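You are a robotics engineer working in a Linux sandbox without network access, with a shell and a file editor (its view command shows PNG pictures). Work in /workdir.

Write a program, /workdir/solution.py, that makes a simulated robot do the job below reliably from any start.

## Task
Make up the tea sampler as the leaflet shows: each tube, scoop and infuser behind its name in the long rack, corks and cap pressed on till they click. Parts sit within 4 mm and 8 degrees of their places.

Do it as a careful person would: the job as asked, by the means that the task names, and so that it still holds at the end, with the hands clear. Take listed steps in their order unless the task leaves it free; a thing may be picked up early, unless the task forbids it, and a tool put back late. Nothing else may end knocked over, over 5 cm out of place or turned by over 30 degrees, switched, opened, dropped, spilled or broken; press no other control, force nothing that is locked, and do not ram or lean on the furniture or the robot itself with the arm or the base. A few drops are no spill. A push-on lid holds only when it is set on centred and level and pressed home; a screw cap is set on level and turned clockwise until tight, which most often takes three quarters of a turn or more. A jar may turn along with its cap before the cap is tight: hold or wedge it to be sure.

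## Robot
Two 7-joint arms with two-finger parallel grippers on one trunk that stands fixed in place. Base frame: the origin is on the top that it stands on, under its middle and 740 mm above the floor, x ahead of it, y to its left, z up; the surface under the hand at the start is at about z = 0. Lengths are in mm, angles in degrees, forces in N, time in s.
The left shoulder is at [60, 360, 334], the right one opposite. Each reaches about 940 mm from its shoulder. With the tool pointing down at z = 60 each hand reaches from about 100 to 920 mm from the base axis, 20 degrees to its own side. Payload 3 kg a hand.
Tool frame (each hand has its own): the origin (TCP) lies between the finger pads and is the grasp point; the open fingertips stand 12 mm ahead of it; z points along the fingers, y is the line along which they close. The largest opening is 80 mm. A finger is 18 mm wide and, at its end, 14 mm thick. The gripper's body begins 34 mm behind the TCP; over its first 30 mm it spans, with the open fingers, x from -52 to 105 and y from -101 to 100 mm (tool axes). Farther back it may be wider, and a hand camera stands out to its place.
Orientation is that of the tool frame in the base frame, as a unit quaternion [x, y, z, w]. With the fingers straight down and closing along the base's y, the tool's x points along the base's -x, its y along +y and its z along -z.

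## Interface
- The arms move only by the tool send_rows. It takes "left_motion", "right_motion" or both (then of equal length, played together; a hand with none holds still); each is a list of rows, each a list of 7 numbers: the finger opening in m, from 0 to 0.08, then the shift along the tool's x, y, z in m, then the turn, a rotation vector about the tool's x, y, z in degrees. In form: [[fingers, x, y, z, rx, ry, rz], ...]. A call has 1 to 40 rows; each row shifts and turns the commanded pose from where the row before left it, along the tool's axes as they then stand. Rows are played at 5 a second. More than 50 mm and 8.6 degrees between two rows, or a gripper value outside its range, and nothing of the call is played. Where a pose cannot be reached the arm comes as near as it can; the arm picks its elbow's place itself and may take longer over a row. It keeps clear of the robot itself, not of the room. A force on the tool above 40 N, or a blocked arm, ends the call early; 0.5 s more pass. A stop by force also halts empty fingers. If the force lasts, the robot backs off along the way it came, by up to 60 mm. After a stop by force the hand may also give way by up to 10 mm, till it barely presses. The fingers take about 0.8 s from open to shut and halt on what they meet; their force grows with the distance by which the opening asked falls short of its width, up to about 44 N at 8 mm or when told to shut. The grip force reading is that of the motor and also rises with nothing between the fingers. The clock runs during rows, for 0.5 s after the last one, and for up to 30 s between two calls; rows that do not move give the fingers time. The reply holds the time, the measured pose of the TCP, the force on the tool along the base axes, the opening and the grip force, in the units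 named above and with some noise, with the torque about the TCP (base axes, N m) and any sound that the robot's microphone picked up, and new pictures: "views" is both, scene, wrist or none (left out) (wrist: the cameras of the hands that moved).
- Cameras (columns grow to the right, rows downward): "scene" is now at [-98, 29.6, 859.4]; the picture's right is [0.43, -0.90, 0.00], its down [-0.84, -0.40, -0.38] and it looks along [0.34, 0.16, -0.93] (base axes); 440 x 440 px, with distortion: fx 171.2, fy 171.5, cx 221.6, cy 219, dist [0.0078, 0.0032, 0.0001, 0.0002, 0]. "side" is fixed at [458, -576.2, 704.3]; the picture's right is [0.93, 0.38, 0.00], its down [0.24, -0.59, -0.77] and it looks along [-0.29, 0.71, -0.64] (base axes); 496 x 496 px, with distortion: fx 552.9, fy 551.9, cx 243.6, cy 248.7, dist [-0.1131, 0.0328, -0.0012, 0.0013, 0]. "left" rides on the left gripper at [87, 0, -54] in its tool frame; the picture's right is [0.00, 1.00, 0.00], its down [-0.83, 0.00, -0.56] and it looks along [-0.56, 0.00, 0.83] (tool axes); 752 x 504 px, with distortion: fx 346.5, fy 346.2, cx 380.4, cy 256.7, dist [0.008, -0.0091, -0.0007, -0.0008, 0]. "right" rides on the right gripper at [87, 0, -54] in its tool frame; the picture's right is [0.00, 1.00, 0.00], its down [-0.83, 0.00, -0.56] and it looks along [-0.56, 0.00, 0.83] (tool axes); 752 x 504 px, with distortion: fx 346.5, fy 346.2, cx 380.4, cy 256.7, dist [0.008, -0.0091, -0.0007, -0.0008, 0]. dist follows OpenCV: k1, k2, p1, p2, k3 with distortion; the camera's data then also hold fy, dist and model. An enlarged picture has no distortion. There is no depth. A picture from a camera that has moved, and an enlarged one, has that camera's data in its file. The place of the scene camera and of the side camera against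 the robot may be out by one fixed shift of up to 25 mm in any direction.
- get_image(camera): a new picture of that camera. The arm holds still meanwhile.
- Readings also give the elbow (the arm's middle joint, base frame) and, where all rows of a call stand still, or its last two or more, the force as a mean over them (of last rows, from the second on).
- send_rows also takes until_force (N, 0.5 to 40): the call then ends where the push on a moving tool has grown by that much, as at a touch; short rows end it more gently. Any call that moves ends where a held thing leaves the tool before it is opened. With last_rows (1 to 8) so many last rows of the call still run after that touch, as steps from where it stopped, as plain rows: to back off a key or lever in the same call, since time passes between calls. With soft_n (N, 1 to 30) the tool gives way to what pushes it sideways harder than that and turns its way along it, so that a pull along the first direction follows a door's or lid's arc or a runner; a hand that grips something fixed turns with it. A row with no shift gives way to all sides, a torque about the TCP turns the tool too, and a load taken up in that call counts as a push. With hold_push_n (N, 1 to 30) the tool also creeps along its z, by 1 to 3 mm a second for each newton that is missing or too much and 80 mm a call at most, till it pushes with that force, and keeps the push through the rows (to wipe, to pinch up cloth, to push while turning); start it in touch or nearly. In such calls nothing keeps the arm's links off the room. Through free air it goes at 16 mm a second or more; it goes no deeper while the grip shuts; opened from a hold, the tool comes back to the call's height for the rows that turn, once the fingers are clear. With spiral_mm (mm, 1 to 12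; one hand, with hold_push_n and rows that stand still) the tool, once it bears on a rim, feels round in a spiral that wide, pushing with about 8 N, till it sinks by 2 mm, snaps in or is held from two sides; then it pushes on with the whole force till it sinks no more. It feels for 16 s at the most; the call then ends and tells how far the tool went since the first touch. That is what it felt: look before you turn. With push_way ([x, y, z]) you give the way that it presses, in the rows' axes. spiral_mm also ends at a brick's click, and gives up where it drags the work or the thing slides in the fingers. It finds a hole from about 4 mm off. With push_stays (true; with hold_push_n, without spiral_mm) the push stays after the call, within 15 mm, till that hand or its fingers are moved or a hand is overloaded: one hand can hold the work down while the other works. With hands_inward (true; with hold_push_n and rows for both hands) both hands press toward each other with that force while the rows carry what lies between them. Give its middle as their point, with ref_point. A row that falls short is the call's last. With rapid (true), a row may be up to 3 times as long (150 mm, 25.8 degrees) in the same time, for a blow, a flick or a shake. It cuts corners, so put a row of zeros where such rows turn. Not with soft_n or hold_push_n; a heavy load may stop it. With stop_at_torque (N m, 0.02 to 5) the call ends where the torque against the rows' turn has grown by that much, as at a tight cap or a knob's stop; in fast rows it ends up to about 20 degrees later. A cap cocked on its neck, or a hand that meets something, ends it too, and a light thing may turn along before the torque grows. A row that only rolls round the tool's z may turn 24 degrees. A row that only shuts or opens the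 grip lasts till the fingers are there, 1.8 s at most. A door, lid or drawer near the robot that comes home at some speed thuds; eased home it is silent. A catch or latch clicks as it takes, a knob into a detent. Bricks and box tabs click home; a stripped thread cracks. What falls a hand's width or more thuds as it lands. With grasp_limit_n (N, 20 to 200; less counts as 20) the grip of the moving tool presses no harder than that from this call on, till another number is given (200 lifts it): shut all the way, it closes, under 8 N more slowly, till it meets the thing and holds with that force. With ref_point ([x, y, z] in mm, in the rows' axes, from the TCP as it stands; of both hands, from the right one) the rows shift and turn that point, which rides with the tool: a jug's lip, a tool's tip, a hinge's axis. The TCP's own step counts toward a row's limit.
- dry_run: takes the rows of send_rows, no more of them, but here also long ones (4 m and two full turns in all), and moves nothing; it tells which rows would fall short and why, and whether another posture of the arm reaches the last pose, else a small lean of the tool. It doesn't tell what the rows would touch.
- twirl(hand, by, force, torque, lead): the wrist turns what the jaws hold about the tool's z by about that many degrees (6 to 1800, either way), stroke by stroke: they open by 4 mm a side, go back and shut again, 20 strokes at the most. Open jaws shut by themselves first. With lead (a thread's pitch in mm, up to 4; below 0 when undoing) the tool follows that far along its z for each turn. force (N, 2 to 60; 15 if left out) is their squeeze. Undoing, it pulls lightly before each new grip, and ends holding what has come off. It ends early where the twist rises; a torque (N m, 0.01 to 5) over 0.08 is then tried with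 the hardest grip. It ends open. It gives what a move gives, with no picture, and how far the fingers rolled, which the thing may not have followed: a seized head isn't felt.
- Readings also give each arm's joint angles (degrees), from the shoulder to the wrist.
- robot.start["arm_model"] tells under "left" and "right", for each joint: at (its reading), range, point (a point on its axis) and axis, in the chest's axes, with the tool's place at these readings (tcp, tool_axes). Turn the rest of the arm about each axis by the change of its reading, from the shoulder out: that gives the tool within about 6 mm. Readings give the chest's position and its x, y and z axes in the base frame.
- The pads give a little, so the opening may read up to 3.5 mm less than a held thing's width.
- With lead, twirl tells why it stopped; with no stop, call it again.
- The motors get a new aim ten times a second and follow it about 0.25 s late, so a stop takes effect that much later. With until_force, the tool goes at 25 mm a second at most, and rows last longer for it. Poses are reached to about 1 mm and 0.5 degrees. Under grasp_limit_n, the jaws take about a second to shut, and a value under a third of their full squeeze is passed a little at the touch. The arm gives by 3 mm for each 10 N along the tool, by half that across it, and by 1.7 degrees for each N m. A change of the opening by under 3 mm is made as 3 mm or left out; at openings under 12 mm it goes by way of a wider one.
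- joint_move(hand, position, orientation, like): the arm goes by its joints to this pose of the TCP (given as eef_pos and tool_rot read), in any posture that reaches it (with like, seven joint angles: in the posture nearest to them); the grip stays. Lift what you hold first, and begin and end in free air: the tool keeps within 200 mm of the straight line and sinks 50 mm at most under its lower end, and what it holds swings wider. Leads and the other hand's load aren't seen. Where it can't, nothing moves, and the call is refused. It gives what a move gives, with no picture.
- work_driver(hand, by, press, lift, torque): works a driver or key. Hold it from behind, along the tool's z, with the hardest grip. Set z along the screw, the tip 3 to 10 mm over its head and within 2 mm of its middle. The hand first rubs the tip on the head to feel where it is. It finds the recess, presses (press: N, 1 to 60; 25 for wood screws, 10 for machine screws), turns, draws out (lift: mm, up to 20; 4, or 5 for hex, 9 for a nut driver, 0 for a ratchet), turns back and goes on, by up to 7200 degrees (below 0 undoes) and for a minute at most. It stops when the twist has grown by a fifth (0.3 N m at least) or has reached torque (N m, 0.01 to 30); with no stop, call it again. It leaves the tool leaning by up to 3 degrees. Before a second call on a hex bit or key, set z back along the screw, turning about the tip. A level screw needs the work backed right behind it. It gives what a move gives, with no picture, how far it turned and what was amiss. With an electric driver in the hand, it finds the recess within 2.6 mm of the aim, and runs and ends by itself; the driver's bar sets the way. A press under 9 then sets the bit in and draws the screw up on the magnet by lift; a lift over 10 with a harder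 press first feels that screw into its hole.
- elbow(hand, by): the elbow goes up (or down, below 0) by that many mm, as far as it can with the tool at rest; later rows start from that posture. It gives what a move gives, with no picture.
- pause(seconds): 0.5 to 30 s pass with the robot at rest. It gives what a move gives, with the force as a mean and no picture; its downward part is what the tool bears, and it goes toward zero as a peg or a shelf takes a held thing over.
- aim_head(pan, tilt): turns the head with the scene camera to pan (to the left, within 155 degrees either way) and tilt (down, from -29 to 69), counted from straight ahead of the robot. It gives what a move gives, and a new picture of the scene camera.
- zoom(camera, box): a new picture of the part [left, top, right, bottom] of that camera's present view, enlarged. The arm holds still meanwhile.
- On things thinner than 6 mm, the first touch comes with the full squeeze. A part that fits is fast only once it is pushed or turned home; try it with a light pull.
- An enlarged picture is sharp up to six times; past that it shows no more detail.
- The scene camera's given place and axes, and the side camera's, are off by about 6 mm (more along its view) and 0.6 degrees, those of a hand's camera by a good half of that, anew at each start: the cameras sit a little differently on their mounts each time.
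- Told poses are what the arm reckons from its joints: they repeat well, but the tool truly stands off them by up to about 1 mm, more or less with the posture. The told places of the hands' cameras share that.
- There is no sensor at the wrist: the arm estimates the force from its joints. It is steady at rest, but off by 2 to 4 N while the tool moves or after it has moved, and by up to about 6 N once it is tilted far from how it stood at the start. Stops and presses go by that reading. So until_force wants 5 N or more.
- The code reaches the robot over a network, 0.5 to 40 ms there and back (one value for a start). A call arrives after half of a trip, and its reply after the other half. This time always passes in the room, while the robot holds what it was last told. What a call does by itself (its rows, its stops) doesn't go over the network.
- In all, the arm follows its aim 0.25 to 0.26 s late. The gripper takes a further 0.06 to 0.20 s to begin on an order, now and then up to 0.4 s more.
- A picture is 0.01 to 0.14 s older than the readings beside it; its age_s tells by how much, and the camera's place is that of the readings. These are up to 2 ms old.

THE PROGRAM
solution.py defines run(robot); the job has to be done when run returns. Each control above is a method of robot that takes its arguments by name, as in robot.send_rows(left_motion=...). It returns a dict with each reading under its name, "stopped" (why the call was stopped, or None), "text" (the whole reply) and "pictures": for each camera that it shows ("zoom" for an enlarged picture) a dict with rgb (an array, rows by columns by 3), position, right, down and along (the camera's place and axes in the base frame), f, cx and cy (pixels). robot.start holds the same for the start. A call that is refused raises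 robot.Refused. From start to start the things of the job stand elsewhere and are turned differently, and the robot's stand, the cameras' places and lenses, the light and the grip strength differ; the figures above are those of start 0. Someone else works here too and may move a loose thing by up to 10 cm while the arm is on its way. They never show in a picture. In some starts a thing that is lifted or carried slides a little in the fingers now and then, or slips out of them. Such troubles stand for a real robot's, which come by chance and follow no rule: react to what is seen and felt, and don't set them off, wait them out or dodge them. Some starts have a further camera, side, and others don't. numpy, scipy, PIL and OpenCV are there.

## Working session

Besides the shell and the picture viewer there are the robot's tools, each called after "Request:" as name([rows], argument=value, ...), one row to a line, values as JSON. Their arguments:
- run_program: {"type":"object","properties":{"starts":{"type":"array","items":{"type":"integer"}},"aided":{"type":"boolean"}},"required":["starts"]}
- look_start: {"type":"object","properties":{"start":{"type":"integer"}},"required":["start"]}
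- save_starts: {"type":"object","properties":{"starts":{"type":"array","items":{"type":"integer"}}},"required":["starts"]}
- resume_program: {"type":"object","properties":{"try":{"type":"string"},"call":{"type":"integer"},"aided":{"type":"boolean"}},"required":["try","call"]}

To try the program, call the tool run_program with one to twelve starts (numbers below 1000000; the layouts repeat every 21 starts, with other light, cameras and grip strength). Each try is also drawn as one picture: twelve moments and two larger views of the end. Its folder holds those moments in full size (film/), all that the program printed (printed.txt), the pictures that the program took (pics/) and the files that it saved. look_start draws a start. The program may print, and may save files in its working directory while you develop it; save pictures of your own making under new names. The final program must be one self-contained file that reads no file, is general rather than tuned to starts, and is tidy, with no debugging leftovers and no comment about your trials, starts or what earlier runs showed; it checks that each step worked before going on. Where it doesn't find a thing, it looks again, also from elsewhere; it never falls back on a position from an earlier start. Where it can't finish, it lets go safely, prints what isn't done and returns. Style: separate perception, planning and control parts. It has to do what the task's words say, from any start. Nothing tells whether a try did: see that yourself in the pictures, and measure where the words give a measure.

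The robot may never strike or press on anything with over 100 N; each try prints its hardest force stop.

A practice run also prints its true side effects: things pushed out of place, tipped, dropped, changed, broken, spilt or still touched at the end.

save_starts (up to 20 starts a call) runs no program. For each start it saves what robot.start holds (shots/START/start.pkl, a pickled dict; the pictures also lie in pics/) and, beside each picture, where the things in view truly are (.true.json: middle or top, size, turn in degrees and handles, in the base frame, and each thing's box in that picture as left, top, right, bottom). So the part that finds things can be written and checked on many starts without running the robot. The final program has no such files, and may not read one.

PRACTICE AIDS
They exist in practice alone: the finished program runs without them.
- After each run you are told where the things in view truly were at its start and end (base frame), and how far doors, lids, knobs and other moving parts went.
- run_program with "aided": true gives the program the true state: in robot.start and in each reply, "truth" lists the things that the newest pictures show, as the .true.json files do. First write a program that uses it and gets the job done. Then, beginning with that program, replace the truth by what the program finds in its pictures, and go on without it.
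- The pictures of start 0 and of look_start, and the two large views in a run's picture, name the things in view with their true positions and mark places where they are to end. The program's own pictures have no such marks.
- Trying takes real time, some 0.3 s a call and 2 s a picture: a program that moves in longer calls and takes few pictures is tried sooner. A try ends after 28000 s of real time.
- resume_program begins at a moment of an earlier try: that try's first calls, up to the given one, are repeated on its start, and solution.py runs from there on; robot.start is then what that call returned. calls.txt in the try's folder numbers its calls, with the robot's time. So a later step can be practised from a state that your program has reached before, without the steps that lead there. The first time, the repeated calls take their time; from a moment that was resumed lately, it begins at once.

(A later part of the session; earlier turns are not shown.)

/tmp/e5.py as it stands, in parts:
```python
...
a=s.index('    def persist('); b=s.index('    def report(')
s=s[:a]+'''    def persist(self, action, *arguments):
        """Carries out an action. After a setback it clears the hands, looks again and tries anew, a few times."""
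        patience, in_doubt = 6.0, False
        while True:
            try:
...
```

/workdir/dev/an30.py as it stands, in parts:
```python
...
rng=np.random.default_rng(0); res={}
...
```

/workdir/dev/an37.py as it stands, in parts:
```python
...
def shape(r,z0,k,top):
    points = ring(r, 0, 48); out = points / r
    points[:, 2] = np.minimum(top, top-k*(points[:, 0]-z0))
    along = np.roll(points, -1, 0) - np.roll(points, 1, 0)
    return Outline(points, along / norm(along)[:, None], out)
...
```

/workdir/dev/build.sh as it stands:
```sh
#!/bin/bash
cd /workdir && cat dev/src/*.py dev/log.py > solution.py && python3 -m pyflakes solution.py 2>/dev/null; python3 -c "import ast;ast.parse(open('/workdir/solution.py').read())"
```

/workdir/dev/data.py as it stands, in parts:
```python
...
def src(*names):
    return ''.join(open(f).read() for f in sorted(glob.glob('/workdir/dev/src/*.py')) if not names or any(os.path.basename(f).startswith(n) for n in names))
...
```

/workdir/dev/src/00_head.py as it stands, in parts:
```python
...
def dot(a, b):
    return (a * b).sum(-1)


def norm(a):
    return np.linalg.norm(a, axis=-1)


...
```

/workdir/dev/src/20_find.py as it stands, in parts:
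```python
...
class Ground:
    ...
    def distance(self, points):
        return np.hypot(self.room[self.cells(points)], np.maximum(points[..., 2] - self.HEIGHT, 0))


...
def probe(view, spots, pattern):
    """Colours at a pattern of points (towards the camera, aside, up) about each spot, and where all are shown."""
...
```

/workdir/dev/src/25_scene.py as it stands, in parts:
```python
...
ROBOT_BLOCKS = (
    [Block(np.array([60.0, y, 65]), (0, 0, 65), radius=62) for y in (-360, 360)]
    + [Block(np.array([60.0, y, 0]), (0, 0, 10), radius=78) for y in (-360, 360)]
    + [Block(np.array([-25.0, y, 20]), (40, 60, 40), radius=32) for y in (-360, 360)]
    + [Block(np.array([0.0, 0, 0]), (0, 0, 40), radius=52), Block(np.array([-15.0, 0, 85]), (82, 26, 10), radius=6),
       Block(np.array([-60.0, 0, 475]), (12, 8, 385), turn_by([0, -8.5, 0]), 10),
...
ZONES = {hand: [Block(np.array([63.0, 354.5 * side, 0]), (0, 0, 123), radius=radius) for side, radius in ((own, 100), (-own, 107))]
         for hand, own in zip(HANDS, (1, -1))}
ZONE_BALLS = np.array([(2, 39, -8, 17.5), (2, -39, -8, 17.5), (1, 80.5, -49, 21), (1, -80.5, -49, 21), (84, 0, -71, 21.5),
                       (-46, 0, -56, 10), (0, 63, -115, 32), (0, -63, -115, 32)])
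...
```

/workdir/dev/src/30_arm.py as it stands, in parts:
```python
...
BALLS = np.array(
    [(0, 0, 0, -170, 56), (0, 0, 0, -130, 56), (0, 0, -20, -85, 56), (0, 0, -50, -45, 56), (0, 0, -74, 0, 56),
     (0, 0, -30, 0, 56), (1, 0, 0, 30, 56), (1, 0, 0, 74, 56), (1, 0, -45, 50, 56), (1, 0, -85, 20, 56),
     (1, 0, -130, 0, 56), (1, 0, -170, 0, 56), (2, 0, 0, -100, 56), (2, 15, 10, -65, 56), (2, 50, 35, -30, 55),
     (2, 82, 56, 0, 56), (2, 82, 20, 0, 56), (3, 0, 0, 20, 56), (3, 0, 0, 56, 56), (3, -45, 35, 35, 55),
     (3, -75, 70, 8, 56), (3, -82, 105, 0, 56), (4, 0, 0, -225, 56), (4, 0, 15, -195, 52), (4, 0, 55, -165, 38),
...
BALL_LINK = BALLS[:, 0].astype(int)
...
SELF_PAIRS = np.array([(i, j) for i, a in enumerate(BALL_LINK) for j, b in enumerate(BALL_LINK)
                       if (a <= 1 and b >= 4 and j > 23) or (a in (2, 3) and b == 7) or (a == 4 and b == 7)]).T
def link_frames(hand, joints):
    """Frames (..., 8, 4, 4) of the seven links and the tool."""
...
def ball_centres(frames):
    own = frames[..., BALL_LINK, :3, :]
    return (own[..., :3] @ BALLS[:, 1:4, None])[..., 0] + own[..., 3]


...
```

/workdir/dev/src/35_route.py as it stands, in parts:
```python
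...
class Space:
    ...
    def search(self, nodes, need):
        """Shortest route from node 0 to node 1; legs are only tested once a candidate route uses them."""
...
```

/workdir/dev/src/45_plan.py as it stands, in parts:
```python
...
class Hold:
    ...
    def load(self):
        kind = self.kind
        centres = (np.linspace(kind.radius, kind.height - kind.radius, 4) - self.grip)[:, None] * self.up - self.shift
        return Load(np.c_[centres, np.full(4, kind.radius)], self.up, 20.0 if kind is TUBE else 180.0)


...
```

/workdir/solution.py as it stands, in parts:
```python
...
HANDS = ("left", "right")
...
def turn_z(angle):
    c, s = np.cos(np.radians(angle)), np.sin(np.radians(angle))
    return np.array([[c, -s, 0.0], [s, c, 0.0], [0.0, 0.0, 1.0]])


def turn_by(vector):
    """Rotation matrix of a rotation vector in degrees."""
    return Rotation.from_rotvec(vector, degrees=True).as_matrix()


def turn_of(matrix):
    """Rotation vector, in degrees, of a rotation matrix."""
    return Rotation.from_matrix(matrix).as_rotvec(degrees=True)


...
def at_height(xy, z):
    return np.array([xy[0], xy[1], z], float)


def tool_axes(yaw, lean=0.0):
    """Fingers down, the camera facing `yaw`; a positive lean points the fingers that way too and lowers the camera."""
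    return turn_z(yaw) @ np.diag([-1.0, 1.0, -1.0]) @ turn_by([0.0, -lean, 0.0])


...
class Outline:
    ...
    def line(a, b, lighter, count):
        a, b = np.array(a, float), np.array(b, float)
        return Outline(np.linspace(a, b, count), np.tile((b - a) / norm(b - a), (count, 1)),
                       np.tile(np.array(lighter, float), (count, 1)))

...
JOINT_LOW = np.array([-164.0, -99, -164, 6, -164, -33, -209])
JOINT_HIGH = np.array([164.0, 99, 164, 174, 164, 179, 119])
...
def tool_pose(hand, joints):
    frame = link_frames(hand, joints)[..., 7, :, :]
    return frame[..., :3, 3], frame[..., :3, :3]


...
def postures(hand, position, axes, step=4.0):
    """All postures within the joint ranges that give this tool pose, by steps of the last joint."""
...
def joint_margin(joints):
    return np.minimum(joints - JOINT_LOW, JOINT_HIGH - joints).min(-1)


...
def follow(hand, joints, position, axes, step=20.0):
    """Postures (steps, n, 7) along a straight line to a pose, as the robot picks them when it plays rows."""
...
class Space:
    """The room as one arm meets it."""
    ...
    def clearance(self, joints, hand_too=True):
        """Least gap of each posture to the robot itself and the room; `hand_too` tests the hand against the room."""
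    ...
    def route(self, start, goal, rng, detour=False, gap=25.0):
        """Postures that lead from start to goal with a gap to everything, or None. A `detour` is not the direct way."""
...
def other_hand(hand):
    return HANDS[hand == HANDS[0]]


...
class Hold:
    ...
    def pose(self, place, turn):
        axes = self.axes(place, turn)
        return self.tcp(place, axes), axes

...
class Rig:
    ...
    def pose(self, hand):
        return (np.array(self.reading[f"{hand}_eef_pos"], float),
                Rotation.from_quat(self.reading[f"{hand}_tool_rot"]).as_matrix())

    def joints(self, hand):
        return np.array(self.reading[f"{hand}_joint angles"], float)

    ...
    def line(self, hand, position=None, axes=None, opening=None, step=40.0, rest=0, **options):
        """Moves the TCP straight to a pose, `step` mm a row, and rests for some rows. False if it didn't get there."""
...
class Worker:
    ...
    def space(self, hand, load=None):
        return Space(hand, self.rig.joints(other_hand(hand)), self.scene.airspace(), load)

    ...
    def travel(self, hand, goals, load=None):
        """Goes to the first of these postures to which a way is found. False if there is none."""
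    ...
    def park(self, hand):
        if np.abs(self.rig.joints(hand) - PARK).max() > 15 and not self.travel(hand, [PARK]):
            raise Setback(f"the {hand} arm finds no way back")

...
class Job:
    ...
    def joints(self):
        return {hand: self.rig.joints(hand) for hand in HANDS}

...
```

```bash
cd /workdir && cat > /tmp/a.py <<'E'
import sys,pickle; sys.path.insert(0,'dev')
from data import *
exec(src()); note=lambda *a:None
np.set_printoptions(suppress=True,linewidth=200,precision=0)
log=pickle.load(open('runs/020_start76/log.pkl','rb'))
for i in range(549,562):
    n,k,r,t=log[i]
    q=np.array(r['left_joint angles']) if 'left_eef_pos' in r else np.array(k['like']) if n=='joint_move' else None
    if q is None: continue
    F=link_frames('left',q); C=ball_centres(F); a,b=SELF_PAIRS; G=norm(C[a]-C[b])-BALLS[a,4]-BALLS[b,4]+22*(BALL_LINK[a]==4); m=G.argmin()
    Z=ZONES['left'][0].distance(C)-BALLS[:,4]; Z[BALL_LINK<2]=999
    print(i,n,'refused' in r,F[7,:3,3],q,'self',G.min().round(),a[m],b[m],BALL_LINK[a[m]],BALL_LINK[b[m]],'zone',Z.min().round(),Z.argmin(),'mast',min((bl.distance(C[BALL_LINK>=2])-BALLS[BALL_LINK>=2,4]).min() for bl in ROBOT_BLOCKS).round(), 'elbow',F[3,:3,3],'wrist',F[5,:3,3])
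E
python3 /tmp/a.py
```

```text
549 send_rows False [355. 478.  96.] [ 22.  41. -60. 135.  53. 100.  -7.] self 65.0 28 45 4 7 zone 168.0 53 mast 203.0 elbow [308. 337. 545.] wrist [399. 607. 275.]
550 send_rows False [355. 479. 147.] [ 28.  34. -68. 137.  48. 102.  -3.] self 69.0 28 45 4 7 zone 169.0 53 mast 207.0 elbow [274. 334. 579.] wrist [392. 610. 326.]
551 send_rows False [355. 479. 240.] [ 47.  22. -90. 137.  40. 106.   8.] self 78.0 28 45 4 7 zone 192.0 53 mast 228.0 elbow [200. 332. 628.] wrist [377. 614. 419.]
552 joint_move False [367. 394. 256.] [  67.   38. -101.  141.   51.  118.    6.] self 76.0 28 45 4 7 zone 184.0 53 mast 215.0 elbow [206. 224. 593.] wrist [401. 526. 435.]
553 joint_move True [251. 279. 232.] [ 82.  48. -99. 159.  54. 132.  13.] self 13.0 4 43 0 7 zone 79.0 43 mast 114.0 elbow [170. 148. 557.] wrist [344. 440. 360.]
554 send_rows False [264. 292. 235.] [ 115.   15. -137.  161.   45.  105.   32.] self 31.0 4 43 0 7 zone 88.0 43 mast 124.0 elbow [100. 314. 655.] wrist [323. 463. 368.]
555 joint_move False [358. 437. 270.] [  72.   28. -115.  146.   51.  109.   16.] self 86.0 28 45 4 7 zone 183.0 43 mast 217.0 elbow [168. 273. 630.] wrist [340. 575. 447.]
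556 joint_move False [355. 479. 241.] [ 46.  24. -90. 137.  41. 108.   7.] self 77.0 28 45 4 7 zone 193.0 53 mast 228.0 elbow [209. 323. 622.] wrist [380. 613. 420.]
558 send_rows False [356. 478. 147.] [ 28.  34. -68. 137.  48. 102.  -2.] self 69.0 28 45 4 7 zone 170.0 53 mast 208.0 elbow [274. 332. 579.] wrist [393. 608. 326.]
560 send_rows False [352. 479. 131.] [ 26.  36. -66. 137.  49. 101.  -4.] self 68.0 28 45 4 7 zone 167.0 53 mast 205.0 elbow [284. 334. 570.] wrist [393. 608. 311.]
561 send_rows False [352. 479.  98.] [ 22.  41. -60. 136.  52.  99.  -7.] self 65.0 28 45 4 7 zone 167.0 53 mast 202.0 elbow [307. 337. 547.] wrist [397. 608. 277.]
```

```bash
cd /workdir && cat > /tmp/a.py <<'E'
import sys,pickle,re,collections; sys.path.insert(0,'dev')
from data import *
exec(src()); note=lambda *a:None
np.set_printoptions(suppress=True,linewidth=200,precision=0)
log=pickle.load(open('runs/020_start76/log.pkl','rb'))
for i in (553,554,602,648,695,741):
    n,k,r,t=log[i]
    q=np.array(r['left_joint angles']) if 'left_eef_pos' in r else np.array(k['like'])
    F=link_frames('left',q); Z=ZONE_BALLS[:,:3]@F[7,:3,:3].T+F[7,:3,3]
    d=norm(Z-[60,360,334])-ZONE_BALLS[:,3]
    print(i,q,'to shoulder',d,'z',Z[:,2], 'axis',norm(Z[:,:2]-[60,360])-ZONE_BALLS[:,3])
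C=collections.Counter()
for f in glob.glob('runs/*/log.pkl'):
    try: log=pickle.load(open(f,'rb'))
    except Exception: continue
    for e in log:
        t=e[2].get('text','') if isinstance(e[2],dict) else ''
        for m in re.findall(r'row[s]? [\d\-, ]+: ([a-z][^;)\d]*)',t): C[(f[5:8],m)]+=1
print(C)
E
python3 /tmp/a.py; ls dev/*.pkl dev/an*.py | tr '\n' ' '; ls runs | cut -c1-3 | uniq -c | tr '\n' ' '
```

```text
553 [ 82.  48. -99. 159.  54. 132.  13.] to shoulder [174. 252. 134. 292. 225. 233. 166. 280.] z [250. 222. 272. 214. 323. 202. 278. 233.] axis [154. 227. 121. 268. 225. 194. 158. 263.]
554 [ 115.   15. -137.  161.   45.  105.   32.] to shoulder [180. 258. 143. 299. 231. 242. 177. 289.] z [251. 226. 274. 222. 329. 206. 283. 243.] axis [162. 236. 132. 279. 231. 208. 171. 276.]
602 [ 116.   15. -138.  161.   45.  105.   33.] to shoulder [180. 258. 143. 300. 232. 242. 178. 289.] z [252. 226. 274. 221. 329. 206. 283. 241.] axis [162. 236. 132. 279. 232. 207. 171. 276.]
648 [ 120.   14. -141.  162.   45.  104.   34.] to shoulder [178. 256. 140. 297. 229. 239. 173. 286.] z [250. 223. 272. 218. 326. 203. 280. 237.] axis [159. 232. 128. 275. 229. 202. 166. 270.]
695 [ 121.   13. -142.  162.   44.  104.   34.] to shoulder [178. 255. 140. 297. 229. 239. 174. 286.] z [250. 224. 272. 218. 326. 203. 279. 237.] axis [159. 232. 128. 275. 229. 202. 166. 270.]
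741 [ 123.   14. -144.  163.   45.  104.   34.] to shoulder [176. 254. 138. 295. 227. 237. 171. 283.] z [251. 224. 273. 218. 326. 204. 280. 237.] axis [158. 231. 126. 273. 227. 200. 163. 268.]
Counter({('017', "the arm would meet the robot's body"): 22, ('015', "the arm would meet the robot's body"): 9, ('007', "the arm would meet the robot's body"): 6, ('020', "the arm would meet the robot's body"): 5, ('015', 'the arm would meet the other arm'): 3, ('012', 'the arm would meet the other arm'): 2, ('012', "the arm would meet the robot's body"): 1})
dev/an1.py dev/an10.py dev/an11.py dev/an12.py dev/an13.py dev/an14.py dev/an15.py dev/an16.py dev/an17.py dev/an18.py dev/an19.py dev/an2.py dev/an20.py dev/an21.py dev/an22.py dev/an23.py dev/an24.py dev/an25.py dev/an26.py dev/an27.py dev/an28.py dev/an29.py dev/an3.py dev/an30.py dev/an31.py dev/an32.py dev/an33.py dev/an34.py dev/an35.py dev/an36.py dev/an37.py dev/an38.py dev/an4.py dev/an5.py dev/an6.py dev/an7.py dev/an8.py dev/an9.py dev/m1.pkl dev/m13.pkl dev/probes.pkl dev/sc21.pkl dev/sc22.pkl dev/sc23.pkl dev/sc24.pkl dev/sc25.pkl dev/sc26.pkl dev/sc27.pkl dev/sc28.pkl dev/sc29.pkl dev/sc30.pkl dev/sc31.pkl dev/sc32.pkl dev/sc33.pkl dev/sc34.pkl dev/sc35.pkl dev/sc36.pkl dev/sc37.pkl dev/sc38.pkl dev/sc39.pkl dev/sc40.pkl dev/sc41.pkl dev/sd21.pkl dev/sd22.pkl dev/sd23.pkl dev/sd24.pkl dev/sd25.pkl dev/sd26.pkl dev/sd27.pkl dev/sd28.pkl dev/sd29.pkl dev/sd30.pkl dev/sd31.pkl dev/sd32.pkl dev/sd33.pkl dev/sd34.pkl dev/sd35.pkl dev/sd36.pkl dev/sd37.pkl dev/sd38.pkl dev/sd39.pkl dev/sd40.pkl dev/sd41.pkl       1 002       1 003       1 004       3 005       8 006       1 007       1 008       1 009       1 010       1 011       1 012      12 013       9 014       4 015       3 016      12 017      12 018       1 019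      10 020 
```

```bash
cd /workdir && ls runs/016_start*/ | head -20; ls dev | grep -v "^an\|^s[cd][0-9]" | tr '\n' ' '; grep -l probes.pkl dev/*.py; cat dev/probe*.py | head -60
```

```text
runs/016_start1/:
calls.txt
film
film.png
log.pkl
notes.txt
pics
printed.txt
probe.pkl
solution.py

runs/016_start10/:
calls.txt
film
film.png
log.pkl
notes.txt
pics
printed.txt
probe.pkl
base.py build.sh calib_dev.py calls.py collect.py ctx.py data.py ev2.py ev3.py ev4.py ev_reach.py finger_dev.py flip.py joint_dev.py kin.py layouts.py log.py m1.pkl m13.pkl mont.py plan_test.py prep.py probes.pkl show.py src src_old sub.py surv_test.py t1.py t2.py t_base.py util.py why.py why2.py why3.py why4.py why5.py dev/an14.py
dev/an15.py
dev/an16.py
dev/an20.pycat: 'dev/probe*.py': No such file or directory
```

```bash
cd /workdir && grep -n "def run" -A60 runs/016_start1/solution.py | grep -v "^--" | sed -n 1,62p | cut -c1-220; cat dev/an14.py | cut -c1-260; cat dev/an20.py | cut -c1-260
```

```text
1657:    def run(self):
1658-        self.prepare()
1659-        for step in TEAS + ("cork",) * 8 + ("scoop", "infuser", "cap"):
1660-            for attempt in range(3):
1661-                try:
1662-                    part, hole = self.next_cork() if step == "cork" else (self.scene.named(step)[0], step.replace("cap", "infuser"))
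1663-                    self.deliver(part, hole)
1664-                    break
1665-                except Setback as setback:
1666-                    print("SETBACK", step, round(self.rig.reading["time_s"]), setback)
1667-                    for hand in HANDS:
1668-                        if 5 < self.rig.width(hand) and self.rig.opening[hand] == 0:
1669-                            return
1670-                        position = self.rig.pose(hand)[0]
1671-                        if position[2] < 240:
1672-                            self.rig.line(hand, at_height(position, 240), step=15.0)
1673-                    views = sum(self.survey().values(), [])
1674-                    read_stoppers(views, self.scene)
1675-            else:
1676-                return
1677-        for hand in HANDS:
1678-            self.worker.park(hand)
1679-        print("done")
1680-
1681-
1682:def run(robot):
1683-    Job(robot).run()
1684:def run(robot):
1685-    job=Job(robot); g=job.rig; w=job.worker; rng=np.random.default_rng(int(abs(g.pose('left')[0][1])*10)); out=[]
1686-    for h in HANDS:
1687-        p=g.pose(h)[0]; g.line(h,np.array([min(p[0],500),p[1],380]))
1688-    for h in HANDS:
1689-        w.park(other_hand(h)); s=1 if h=='left' else -1
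1690-        for O,bear,home in (((60,-360*s),(-10*s,120*s),(330,-200*s)),((20,0),(-110,110),(330,0)),((60,360*s),(-120,120),(380,300*s))):
1691-          for yaw0 in (0,120,-120):
1692-            Q=postures(h,at_height(home,280),tool_axes(yaw0,0)); c=w.space(h).comfort(Q[None])-np.abs(Q[:,2])/200-np.abs(Q[:,4])/200
1693-            if not len(Q): continue
1694-            try: w.travel(h,[Q[c.argmax()]])
1695-            except Setback: continue
1696-            p0,A0=g.aim[h]; q0=g.joints(h); n=0
1697-            for k in range(300):
1698-                if n>=22: break
1699-                b=rng.uniform(*sorted(bear)); u=turn_z(b)[:,0]; z=rng.choice([22,25,25,25,50,75,95,105,140]); A=tool_axes(yaw0+rng.uniform(-70,70),rng.uniform(-55,40)); op=rng.choice([.032,.038])
1700-                a=at_height(O,z)+u*250; path=follow(h,q0,a,A)[:,0]
1701-                if joint_margin(path).min()<3: continue
1702-                fine=[path[-1]]
1703-                for i in range(1,39): fine.append(follow(h,fine[-1],a-u*5*i,A)[-1,0])
1704-                fine=np.array(fine)
1705-                if joint_margin(fine[:22]).min()<1: continue
1706-                n+=1
1707-                rows=[[op,*((a-p0)@A0/1000).tolist(),*turn_of(A0.T@A).tolist()]]+[[op,*(-u@A*.005).tolist(),0,0,0]]*38
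1708-                try: r=robot._r.dry_run(**{h+'_motion':rows})
1709-                except robot.Refused as e: print(e); continue
1710-                out.append((h,g.joints(other_hand(h)),fine,op,r['text']))
1711-    print(len(out)); print(out[0][-1][:900]); print(out[-1][-1][:900])
1712-    import pickle; pickle.dump(out,open('probe.pkl','wb'))
1713-
1714-
1715-# ---- development logging
1716-import pickle as _pk, time as _tm, os as _os
1717-class _Spy:
1718-    def __init__(s, robot):
import sys,re,collections; sys.path.insert(0,'dev')
from data import *
exec(src()); np.set_printoptions(precision=0,suppress=True,linewidth=200)
D=[]; why=collections.Counter()
for f in glob.glob('runs/016_*/probe.pkl'):
    for h,oq,fine,op,text in pickle.load(open(f,'rb')):
        m=re.search(r'\(row (\d+): ([^;]*);',text)
        if not m: why['free']+=1; D.append((h,oq,fine[-1],op,'free',fine)); continue
        k=int(m.group(1)); why[m.group(2)[:60]+(' first' if k==1 else '')]+=1
        if k>1: D.append((h,oq,(fine[k-2]+fine[k-1])/2,op,m.group(2),fine[:k-1]))
print(why); pickle.dump(D,open('dev/probes.pkl','wb'))
names=['col','col','foot','foot','back','back','post','plate','mast','head']
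R=collections.defaultdict(list)
for h,oq,q,op,w,_ in D:
    if 'body' not in w: continue
    p,A=tool_pose(h,q); P=np.r_[HAND_BODY,np.concatenate(finger_parts(op*1000))]; X=P@A.T+p
    d=np.array([b.distance(X) for b in ROBOT_BLOCKS]); i,j=np.unravel_index(d.argmin(),d.shape)
    part='finger' if j>=len(HAND_BODY) else 'bump' if P[j,0]<-25 else 'camera' if P[j,0]>25 else 'body'
    own='own' if np.sign(p[1])==(1 if h=='left' else -1) else 'cross'
    R[names[i],own if i<6 else '',part].append(d[i,j])
for k in sorted(R): print(k,len(R[k]),np.percentile(R[k],[0,10,50,90,100]))
import sys,re,collections; sys.path.insert(0,'dev')
from data import *
exec(src()); np.set_printoptions(precision=0,suppress=True,linewidth=200)
D=pickle.load(open('dev/probes.pkl','rb')); R=[]
for h,oq,q,op,w,free in D:
    p,A=tool_pose(h,q)
    if abs(p[1])>150 and p[2]<30:
        c=np.array([60,360*np.sign(p[1]),0]); d=p-c; r=norm(d[:2]); u=at_height(d,0)/r
        P=np.concatenate(finger_parts(op*1000))@A.T+p; B=HAND_BODY@A.T+p
        R.append((round(r),h[0],'own' if (h=='left')==(p[1]>0) else 'oth',op,'z.u',round(A[:,2]@u,2),'y.u',round(A[:,1]@u,2),'x.u',round(A[:,0]@u,2),'fing',round(norm((P-c)[:,:2]).min()),'body',round(KEEP_OUT[-1 if p[1]>0 else -2].distance(B).min()),w[:28],fre
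for r in sorted(R)[:26]: print(*r)
```

```bash
cd /workdir && cat > dev/probe2.py <<'E'
def run(robot):
    job=Job(robot); g=job.rig; w=job.worker; rng=np.random.default_rng(int(abs(g.pose('left')[0][1])*10)); out=[]
    for h in HANDS:
        p=g.pose(h)[0]; g.line(h,np.array([min(p[0],500),p[1],380]))
    for h in HANDS:
        w.park(other_hand(h)); s=1 if h=='left' else -1; sp=w.space(h); bare=Space(h,g.joints(other_hand(h)),[]); done=0
        while done<16:
            b=rng.uniform(-110,110); r=rng.uniform(220,380); p=at_height(np.array([60,360*s])+r*turn_z(b)[:2,0],rng.uniform(190,330))
            Q=postures(h,p,tool_axes(rng.uniform(-180,180),rng.uniform(-65,45)))
            if not len(Q): continue
            Q=Q[(sp.clearance(Q)>35)&(joint_margin(Q)>10)]
            if not len(Q): continue
            q=Q[rng.integers(len(Q))]
            if not sp.route(g.joints(h),q,rng): continue
            try:
                if not w.travel(h,[q]): continue
            except Setback as e: print(e); continue
            done+=1; p0,A0=g.aim[h]; q0=g.joints(h); n=0
            for k in range(400):
                if n>=22: break
                q1=np.clip(q0+rng.normal(size=7)*[20,20,20,14,30,30,30],JOINT_LOW,JOINT_HIGH); p1,A1=tool_pose(h,q1)
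                if p1[2]<10 or bare.clearance(q1)[0]>15: continue
                turn=turn_of(A1@A0.T); fine=[q0]
                for i in range(1,41): fine.append(follow(h,fine[-1],p0+(p1-p0)*i/40,turn_by(turn*i/40)@A0)[-1,0])
                fine=np.array(fine)
                if joint_margin(fine).min()<2 or bare.clearance(fine).min()>12 or np.abs(np.diff(fine,axis=0)).max()>8: continue
                n+=1; g.opening[h]=op=rng.choice([10.,36.,80.])
                t=turn_of(A0.T@A1); rows=[[op/1000,*(np.r_[(p1-p0)@A0@turn_by(t*i/40)/1000,t]/40).tolist()] for i in range(40)]
                try: r=robot._r.dry_run(**{h+'_motion':rows})
                except robot.Refused as e: print(e); continue
                out.append((h,g.joints(other_hand(h)),fine,op,r['text']))
            g.opening[h]=80.
            import pickle; pickle.dump(out,open('probe.pkl','wb'))
    print(len(out))
E
cat dev/src/*.py dev/probe2.py dev/log.py > solution.py
```

```text
(no output)
```

Request:
run_program(starts=[1,2,3,4,5])

```text
start 1: the program ran to its end; ended at 351 s after 707 calls; force stops 0; side effects: none; picture: runs/021_start1/film.png
truly, at the start (base frame, mm): sampler rack middle [266.0, 0.0, 21.0], turned -90.0 degrees; mint tube middle [314.0, -340.0, 56.0], turned -103.0 degrees; rose tube middle [309.0, 265.0, 56.0], turned -89.0 degrees; chamomile tube middle [392.0, -382.0, 56.0], turned -79.0 degrees; lavender tube middle [330.0, 379.0, 56.0], turned -115.0 degrees; marigold tube middle [326.0, -397.0, 56.0], turned -55.0 degrees; cornflower tube middle [397.0, 367.0, 56.0], turned -91.0 degrees; rosehip tube middle [320.0, 322.0, 56.0], turned -104.0 degrees; cinnamon tube middle [302.0, -283.0, 56.0], turned -94.0 degrees; tea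 scoop middle [387.0, 310.0, 60.0], turned -101.0 degrees; stick infuser middle [380.0, -326.0, 56.0], turned -78.0 degrees; cork stopper middle [227.0, 302.0, 14.0], turned -173.0 degrees; cork stopper middle [467.0, 384.0, 14.0], turned 87.0 degrees; cork stopper middle [394.0, 151.0, 14.0], turned -130.0 degrees; cork stopper middle [80.0, 136.0, 14.0], turned 129.0 degrees; cork stopper middle [146.0, 147.0, 14.0], turned 110.0 degrees
truly, at the end (base frame, mm): sampler rack middle [266.0, 0.0, 21.0], turned -90.0 degrees; mint tube middle [314.0, -340.0, 56.0], turned -103.0 degrees; rose tube middle [309.0, 265.0, 56.0], turned -89.0 degrees; chamomile tube middle [392.0, -382.0, 56.0], turned -79.0 degrees; lavender tube middle [330.0, 379.0, 56.0], turned -115.0 degrees; marigold tube middle [326.0, -397.0, 56.0], turned -55.0 degrees; cornflower tube middle [397.0, 367.0, 56.0], turned -91.0 degrees; rosehip tube middle [320.0, 322.0, 56.0], turned -104.0 degrees; cinnamon tube middle [302.0, -283.0, 56.0], turned -94.0 degrees; tea scoop middle [387.0, 310.0, 60.0], turned -101.0 degrees; stick infuser middle [380.0, -326.0, 56.0], turned -78.0 degrees; cork stopper middle [227.0, 302.0, 14.0], turned -173.0 degrees; cork stopper middle [467.0, 384.0, 14.0], turned 87.0 degrees; cork stopper middle [394.0, 151.0, 14.0], turned -130.0 degrees; cork stopper middle [80.0, 136.0, 14.0], turned 129.0 degrees; cork stopper middle [146.0, 147.0, 14.0], turned 110.0 degrees
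596

start 2: the program ran to its end; ended at 363 s after 685 calls; force stops 0; side effects: none; picture: runs/021_start2/film.png
truly, at the start (base frame, mm): sampler rack middle [308.0, 224.0, 21.0], turned -87.0 degrees; mint tube middle [273.0, -127.0, 56.0], turned -123.0 degrees; rose tube middle [334.0, 486.0, 56.0], turned -82.0 degrees; chamomile tube middle [332.0, -193.0, 56.0], turned -99.0 degrees; lavender tube middle [343.0, 602.0, 56.0], turned -108.0 degrees; marigold tube middle [265.0, -184.0, 56.0], turned -75.0 degrees; cornflower tube middle [411.0, 597.0, 56.0], turned -84.0 degrees; rosehip tube middle [338.0, 544.0, 56.0], turned -97.0 degrees; cinnamon tube middle [280.0, -69.0, 56.0], turned -114.0 degrees; tea scoop middle [406.0, 539.0, 60.0], turned -94.0 degrees; stick infuser middle [340.0, -136.0, 56.0], turned -98.0 degrees; cork stopper middle [153.0, 448.0, 14.0], turned -68.0 degrees; cork stopper middle [173.0, 193.0, 14.0], turned 37.0 degrees; cork stopper middle [399.0, 270.0, 14.0], turned 31.0 degrees; cork stopper middle [418.0, 187.0, 14.0], turned 15.0 degrees; cork stopper middle [177.0, 88.0, 14.0], turned -143.0 degrees
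truly, at the end (base frame, mm): sampler rack middle [308.0, 224.0, 21.0], turned -87.0 degrees; mint tube middle [273.0, -127.0, 56.0], turned -123.0 degrees; rose tube middle [334.0, 486.0, 56.0], turned -82.0 degrees; chamomile tube middle [332.0, -193.0, 56.0], turned -99.0 degrees; lavender tube middle [343.0, 602.0, 56.0], turned -108.0 degrees; marigold tube middle [265.0, -184.0, 56.0], turned -75.0 degrees; cornflower tube middle [411.0, 597.0, 56.0], turned -84.0 degrees; rosehip tube middle [338.0, 544.0, 56.0], turned -97.0 degrees; cinnamon tube middle [280.0, -69.0, 56.0], turned -114.0 degrees; tea scoop middle [406.0, 539.0, 60.0], turned -94.0 degrees; stick infuser middle [340.0, -136.0, 56.0], turned -98.0 degrees; cork stopper middle [153.0, 448.0, 14.0], turned -68.0 degrees; cork stopper middle [173.0, 193.0, 14.0], turned 37.0 degrees; cork stopper middle [399.0, 270.0, 14.0], turned 31.0 degrees; cork stopper middle [418.0, 187.0, 14.0], turned 15.0 degrees; cork stopper middle [177.0, 88.0, 14.0], turned -143.0 degrees
532

start 3: the program ran to its end; ended at 421 s after 819 calls; force stops 0; side effects: none; picture: runs/021_start3/film.png
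truly, at the start (base frame, mm): sampler rack middle [260.0, 320.0, 21.0], turned -90.0 degrees; mint tube middle [280.0, -14.0, 56.0], turned -115.0 degrees; rose tube middle [164.0, 587.0, 56.0], turned -68.0 degrees; chamomile tube middle [348.0, -72.0, 56.0], turned -91.0 degrees; lavender tube middle [143.0, 701.0, 56.0], turned -94.0 degrees; marigold tube middle [280.0, -72.0, 56.0], turned -67.0 degrees; cornflower tube middle [210.0, 713.0, 56.0], turned -70.0 degrees; rosehip tube middle [154.0, 644.0, 56.0], turned -83.0 degrees; cinnamon tube middle [280.0, 44.0, 56.0], turned -106.0 degrees; tea scoop middle [221.0, 656.0, 60.0], turned -80.0 degrees; stick infuser middle [348.0, -14.0, 56.0], turned -90.0 degrees; cork stopper middle [529.0, 556.0, 14.0], turned 165.0 degrees; cork stopper middle [380.0, 111.0, 14.0], turned 141.0 degrees; cork stopper middle [421.0, 190.0, 14.0], turned 129.0 degrees; cork stopper middle [417.0, 521.0, 14.0], turned 150.0 degrees; cork stopper middle [88.0, 79.0, 14.0], turned 91.0 degrees
truly, at the end (base frame, mm): sampler rack middle [260.0, 320.0, 21.0], turned -90.0 degrees; mint tube middle [280.0, -14.0, 56.0], turned -115.0 degrees; rose tube middle [164.0, 587.0, 56.0], turned -68.0 degrees; chamomile tube middle [348.0, -72.0, 56.0], turned -91.0 degrees; lavender tube middle [143.0, 701.0, 56.0], turned -94.0 degrees; marigold tube middle [280.0, -72.0, 56.0], turned -67.0 degrees; cornflower tube middle [210.0, 713.0, 56.0], turned -70.0 degrees; rosehip tube middle [154.0, 644.0, 56.0], turned -83.0 degrees; cinnamon tube middle [280.0, 44.0, 56.0], turned -106.0 degrees; tea scoop middle [221.0, 656.0, 60.0], turned -80.0 degrees; stick infuser middle [348.0, -14.0, 56.0], turned -90.0 degrees; cork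 stopper middle [529.0, 556.0, 14.0], turned 165.0 degrees; cork stopper middle [380.0, 111.0, 14.0], turned 141.0 degrees; cork stopper middle [421.0, 190.0, 14.0], turned 129.0 degrees; cork stopper middle [417.0, 521.0, 14.0], turned 150.0 degrees; cork stopper middle [88.0, 79.0, 14.0], turned 91.0 degrees
659

start 4: the program ran to its end; ended at 376 s after 711 calls; force stops 0; side effects: none; picture: runs/021_start4/film.png
truly, at the start (base frame, mm): sampler rack middle [277.0, 242.0, 21.0], turned -86.0 degrees; mint tube middle [267.0, -60.0, 56.0], turned -112.0 degrees; rose tube middle [294.0, 512.0, 56.0], turned -55.0 degrees; chamomile tube middle [338.0, -114.0, 56.0], turned -88.0 degrees; lavender tube middle [248.0, 618.0, 56.0], turned -81.0 degrees; marigold tube middle [270.0, -118.0, 56.0], turned -64.0 degrees; cornflower tube middle [311.0, 645.0, 56.0], turned -57.0 degrees; rosehip tube middle [271.0, 565.0, 56.0], turned -70.0 degrees; cinnamon tube middle [264.0, -2.0, 56.0], turned -103.0 degrees; tea scoop middle [334.0, 592.0, 60.0], turned -67.0 degrees; stick infuser middle [335.0, -56.0, 56.0], turned -87.0 degrees; cork stopper middle [169.0, 93.0, 14.0], turned 120.0 degrees; cork stopper middle [404.0, 277.0, 14.0], turned -22.0 degrees; cork stopper middle [88.0, 223.0, 14.0], turned 176.0 degrees; cork stopper middle [402.0, 17.0, 14.0], turned -39.0 degrees; cork stopper middle [375.0, 159.0, 14.0], turned 149.0 degrees
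truly, at the end (base frame, mm): sampler rack middle [277.0, 242.0, 21.0], turned -86.0 degrees; mint tube middle [267.0, -60.0, 56.0], turned -112.0 degrees; rose tube middle [294.0, 512.0, 56.0], turned -55.0 degrees; chamomile tube middle [338.0, -114.0, 56.0], turned -88.0 degrees; lavender tube middle [248.0, 618.0, 56.0], turned -81.0 degrees; marigold tube middle [270.0, -118.0, 56.0], turned -64.0 degrees; cornflower tube middle [311.0, 645.0, 56.0], turned -57.0 degrees; rosehip tube middle [271.0, 565.0, 56.0], turned -70.0 degrees; cinnamon tube middle [264.0, -2.0, 56.0], turned -103.0 degrees; tea scoop middle [334.0, 592.0, 60.0], turned -67.0 degrees; stick infuser middle [335.0, -56.0, 56.0], turned -87.0 degrees; cork stopper middle [169.0, 93.0, 14.0], turned 120.0 degrees; cork stopper middle [404.0, 277.0, 14.0], turned -22.0 degrees; cork stopper middle [88.0, 223.0, 14.0], turned 176.0 degrees; cork stopper middle [402.0, 17.0, 14.0], turned -39.0 degrees; cork stopper middle [375.0, 159.0, 14.0], turned 149.0 degrees
559

start 5: the program ran to its end; ended at 347 s after 711 calls; force stops 0; side effects: none; picture: runs/021_start5/film.png
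truly, at the start (base frame, mm): sampler rack middle [247.0, 76.0, 21.0], turned -87.0 degrees; mint tube middle [337.0, -226.0, 56.0], turned -111.0 degrees; rose tube middle [267.0, 363.0, 56.0], turned -89.0 degrees; chamomile tube middle [409.0, -279.0, 56.0], turned -87.0 degrees; lavender tube middle [289.0, 477.0, 56.0], turned -115.0 degrees; marigold tube middle [341.0, -284.0, 56.0], turned -63.0 degrees; cornflower tube middle [356.0, 464.0, 56.0], turned -91.0 degrees; rosehip tube middle [278.0, 420.0, 56.0], turned -104.0 degrees; cinnamon tube middle [333.0, -168.0, 56.0], turned -102.0 degrees; tea scoop middle [345.0, 407.0, 60.0], turned -101.0 degrees; stick infuser middle [405.0, -221.0, 56.0], turned -86.0 degrees; cork stopper middle [422.0, 312.0, 14.0], turned -169.0 degrees; cork stopper middle [353.0, 160.0, 14.0], turned -166.0 degrees; cork stopper middle [348.0, 52.0, 14.0], turned 9.0 degrees; cork stopper middle [91.0, 73.0, 14.0], turned -40.0 degrees; cork stopper middle [425.0, 186.0, 14.0], turned 115.0 degrees
truly, at the end (base frame, mm): sampler rack middle [247.0, 76.0, 21.0], turned -87.0 degrees; mint tube middle [337.0, -226.0, 56.0], turned -111.0 degrees; rose tube middle [267.0, 363.0, 56.0], turned -89.0 degrees; chamomile tube middle [409.0, -279.0, 56.0], turned -87.0 degrees; lavender tube middle [289.0, 477.0, 56.0], turned -115.0 degrees; marigold tube middle [341.0, -284.0, 56.0], turned -63.0 degrees; cornflower tube middle [356.0, 464.0, 56.0], turned -91.0 degrees; rosehip tube middle [278.0, 420.0, 56.0], turned -104.0 degrees; cinnamon tube middle [333.0, -168.0, 56.0], turned -102.0 degrees; tea scoop middle [345.0, 407.0, 60.0], turned -101.0 degrees; stick infuser middle [405.0, -221.0, 56.0], turned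 -86.0 degrees; cork stopper middle [422.0, 312.0, 14.0], turned -169.0 degrees; cork stopper middle [353.0, 160.0, 14.0], turned -166.0 degrees; cork stopper middle [348.0, 52.0, 14.0], turned 9.0 degrees; cork stopper middle [91.0, 73.0, 14.0], turned -40.0 degrees; cork stopper middle [425.0, 186.0, 14.0], turned 115.0 degrees
562
```

```bash
cd /workdir && dev/build.sh; cat > dev/an39.py <<'E'
import sys,re,collections; sys.path.insert(0,'dev')
from data import *
exec(src()); np.set_printoptions(precision=0,suppress=True,linewidth=200)
D=[]; why=collections.Counter()
for f in glob.glob('runs/021_*/probe.pkl'):
    for h,oq,fine,op,text in pickle.load(open(f,'rb')):
        m=re.search(r'\(row (\d+): ([^;]*);',text)
        if not m: why['free']+=1; D.append((h,oq,fine[-1],op,'free',fine)); continue
        k=int(m.group(1)); why[re.sub(r'[\d.]+','',m.group(2))[:60]+(' first' if k==1 else '')]+=1
        if k>1: D.append((h,oq,(fine[k]+fine[k-1])/2,op,m.group(2),fine[:k]))
print(why); pickle.dump(D,open('dev/probes2.pkl','wb')); print(text[:700])
R=collections.defaultdict(list)
for h,oq,q,op,w,_ in D:
    if 'meet' not in w: continue
    C=ball_centres(link_frames(h,q)); a,b=SELF_PAIRS; G=norm(C[a]-C[b])-BALLS[a,4]-BALLS[b,4]+22*(BALL_LINK[a]==4); m=G.argmin()
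    mv=BALL_LINK>=2; opts=[(G[m],'self %d-%d'%(BALL_LINK[a[m]],BALL_LINK[b[m]]))]
    for n,bl in [('zone',z) for z in ZONES[h]]+[('mast',x) for x in ROBOT_BLOCKS[6:]]+[('back',x) for x in ROBOT_BLOCKS[4:6]]:
        d=bl.distance(C[mv])-BALLS[mv,4]; opts.append((d.min(),'%s-%d'%(n,BALL_LINK[mv][d.argmin()])))
    O=ball_centres(link_frames(other_hand(h),oq)); opts.append(((norm(C[:,None]-O)-BALLS[:,4,None]-BALLS[:,4]).min(),'other'))
    g,n=min(opts); R[n,w[19:35]].append(g)
for k in sorted(R): print(k,len(R[k]),np.percentile(R[k],[0,10,50,90,100]))
E
OMP_NUM_THREADS=1 python3 dev/an39.py
```

```text
Counter({'free': 1675, "the arm would meet the robot's body": 1218, 'the arm would meet the other arm': 13, 'joint , ,  at its end ( is at the shoulder)': 1, 'joint ,  at its end ( is at the shoulder)': 1})
every row is in reach
('back-4', "the robot's body") 1 [-5. -5. -5. -5. -5.]
('back-7', "the robot's body") 4 [ 5.  7. 13. 16. 17.]
('mast-2', "the robot's body") 9 [-34. -32. -23.  -5.   8.]
('mast-3', "the robot's body") 1 [-19. -19. -19. -19. -19.]
('mast-4', 'the other arm') 9 [-30. -23. -12.  -2.  11.]
('mast-4', "the robot's body") 34 [-58. -51. -38. -18. -12.]
('mast-5', "the robot's body") 75 [-47. -35. -26. -17.  -1.]
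('mast-6', "the robot's body") 6 [-22. -22. -18. -17. -17.]
('mast-7', "the robot's body") 136 [-38. -27. -18.  -8.   1.]
('other', 'the other arm') 4 [-1.  3. 16. 23. 23.]
('self 0-4', "the robot's body") 11 [-42. -18. -10.  -7.   9.]
('self 0-5', "the robot's body") 18 [ 2.  7. 13. 16. 18.]
('self 0-7', "the robot's body") 522 [-55. -32.  -2.  18.  34.]
('self 1-4', "the robot's body") 10 [-30. -24. -15.   8.  10.]
('self 1-5', "the robot's body") 4 [4. 5. 8. 9. 9.]
('self 1-7', "the robot's body") 228 [-52. -33. -12.  12.  34.]
('self 4-7', "the robot's body") 3 [-5. -2.  8. 10. 10.]
('zone-7', "the robot's body") 156 [-27. -13.  -3.   5.  19.]
```

```bash
cd /workdir && cat > dev/an40.py <<'E'
import sys,re,collections; sys.path.insert(0,'dev')
from data import *
exec(src()); np.set_printoptions(precision=0,suppress=True,linewidth=200)
D=pickle.load(open('dev/probes2.pkl','rb'))
def fr(h,q):
    F=link_frames('right',q); return F      # mirror image is equivalent
hit=[];free=[]
for h,oq,q,op,w,fine in D:
    F=fr(h,q); C=ball_centres(F); mv=BALL_LINK>=2
    mast=min((bl.distance(C[mv])-BALLS[mv,4]).min() for bl in ROBOT_BLOCKS[6:])
    if 'body' in w:
        if mast>15: hit.append(q)
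        free+=list(fine[-8:-1:3])
    elif w=='free': free+=list(fine[::-5][:5])
hit,free=np.array(hit),np.array(free); print(len(hit),len(free))
FH,FF=fr('right',hit),fr('right',free)
def seg(P,a,b):
    d=b-a; t=np.clip(dot(P-a,d)/dot(d,d),0,1); return norm(P-a-t[...,None]*d)
def place(F,link,p): return F[:,link,:3,:3]@p+F[:,link,:3,3]
B0=np.array([(7,2,39,-8,17.5),(7,1,80.5,-49,21),(7,84,0,-71,21.5),(7,-46,0,-56,10),(7,0,63,-115,32),(6,0,0,68,46),(5,88,0,0,46),(5,88,38,0,46),(5,0,0,8,50),(4,0,82,0,50),(4,0,35,0,50),(4,0,80,-110,32)],float)
def balls(x):
    B=B0.copy(); B[:,1:]=x.reshape(-1,4); M=B[[0,1,4]]*[1,1,-1,1,1]; return np.r_[B,M]
def gaps(x,F):
    B=balls(x[14:]); P=np.stack([place(F,int(b[0]),b[1:4]) for b in B],1)
    g=[ZONES['right'][0].distance(P)]
    for l in (0,1): c=x[7*l:7*l+7]; g.append(seg(P,place(F,l,c[:3])[:,None],place(F,l,c[3:6])[:,None])-c[6])
    return np.stack(g,1)-B[:,4]
x0=np.r_[0,0,-150,0,-50,0,80, 0,0,50,0,-150,0,80,B0[:,1:].ravel()]
prior=np.r_[np.full(14,60.),np.full(20,3.),np.full(len(x0)-34,20.)]
g=gaps(x0,FF).min((1,2)); FF=FF[g<45]; print(len(FF))
def res(x): return np.r_[gaps(x,FH).min((1,2))/3,np.minimum(gaps(x,FF).min((1,2)),0)/3,(x-x0)/prior]
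r=least_squares(res,x0,loss='soft_l1',max_nfev=40); x=r.x
print(x[:7],x[7:14]); print(balls(x[14:])[:len(B0)])
G=gaps(x,FH); g=G.min((1,2)); print('hit',np.percentile(g,[0,1,5,25,50,75,95,99,100])); print('free',np.percentile(gaps(x,FF).min((1,2)),[0,1,5,25]))
am=G.reshape(len(G),-1).argmin(1)
for k in np.unique(am): print(divmod(k,G.shape[2]),(am==k).sum(),np.percentile(g[am==k],[5,50,95]),end=' | ')
pickle.dump((x,hit,free),open('/tmp/self.pkl','wb'))
E
OMP_NUM_THREADS=1 python3 dev/an40.py | sed 's/np.int64//g'
```

```text
953 12029
7943
[ -20.   15. -165.   -5.  -36.  -31.   40.] [  -8.  -11.   15.   -0. -301.   -0.   74.]
[[   7.    2.   39.  -13.    8.]
 [   7.    2.   79.  -52.   12.]
 [   7.   83.    2.  -73.   15.]
 [   7.  -46.    0.  -56.   10.]
 [   7.   -0.   63. -115.   32.]
 [   6.    0.   -0.   68.   46.]
 [   5.   89.    1.   -2.   47.]
 [   5.   88.   36.   -4.   52.]
 [   5.    0.   -0.    8.   50.]
 [   4.    0.   80.   -1.   48.]
 [   4.    0.   35.    0.   50.]
 [   4.    0.   -0. -366.   93.]]
hit [-6. -1. -0.  0.  0.  1.  1.  1.  1.]
free [-5. -1. -0.  0.]
((0), (0)) 2 [-0. -0.  0.] | ((0), (1)) 1 [-0. -0. -0.] | ((0), (2)) 1 [-6. -6. -6.] | ((0), (9)) 1 [-0. -0. -0.] | ((0), (12)) 2 [-2. -1. -1.] | ((1), (12)) 1 [-0. -0. -0.] | ((2), (0)) 1 [0. 0. 0.] | ((2), (1)) 2 [-1. -0. -0.] | ((2), (3)) 1 [-1. -1. -1.] | ((2), (11)) 941 [-0.  0.  1.] | 
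```

```bash
cd /workdir && cat > /tmp/a.py <<'E'
import sys,pickle; sys.path.insert(0,'dev')
from data import *
import matplotlib; matplotlib.use('Agg'); import matplotlib.pyplot as plt
x,hit,free=pickle.load(open('/tmp/self.pkl','rb'))
fig,ax=plt.subplots(1,3,figsize=(15,5))
for a,j in zip(ax,(2,1,4)):
    a.plot(free[:,j],free[:,3],'.',ms=1,c='g'); a.plot(hit[:,j],hit[:,3],'.',ms=3,c='r'); a.set_xlabel('q%d'%(j+1)); a.set_ylim(130,178); a.grid()
plt.tight_layout(); plt.savefig('v/a.png',dpi=80)
E
python3 /tmp/a.py 2>&1 | tail -1
```

```text
ModuleNotFoundError: No module named 'matplotlib'
```

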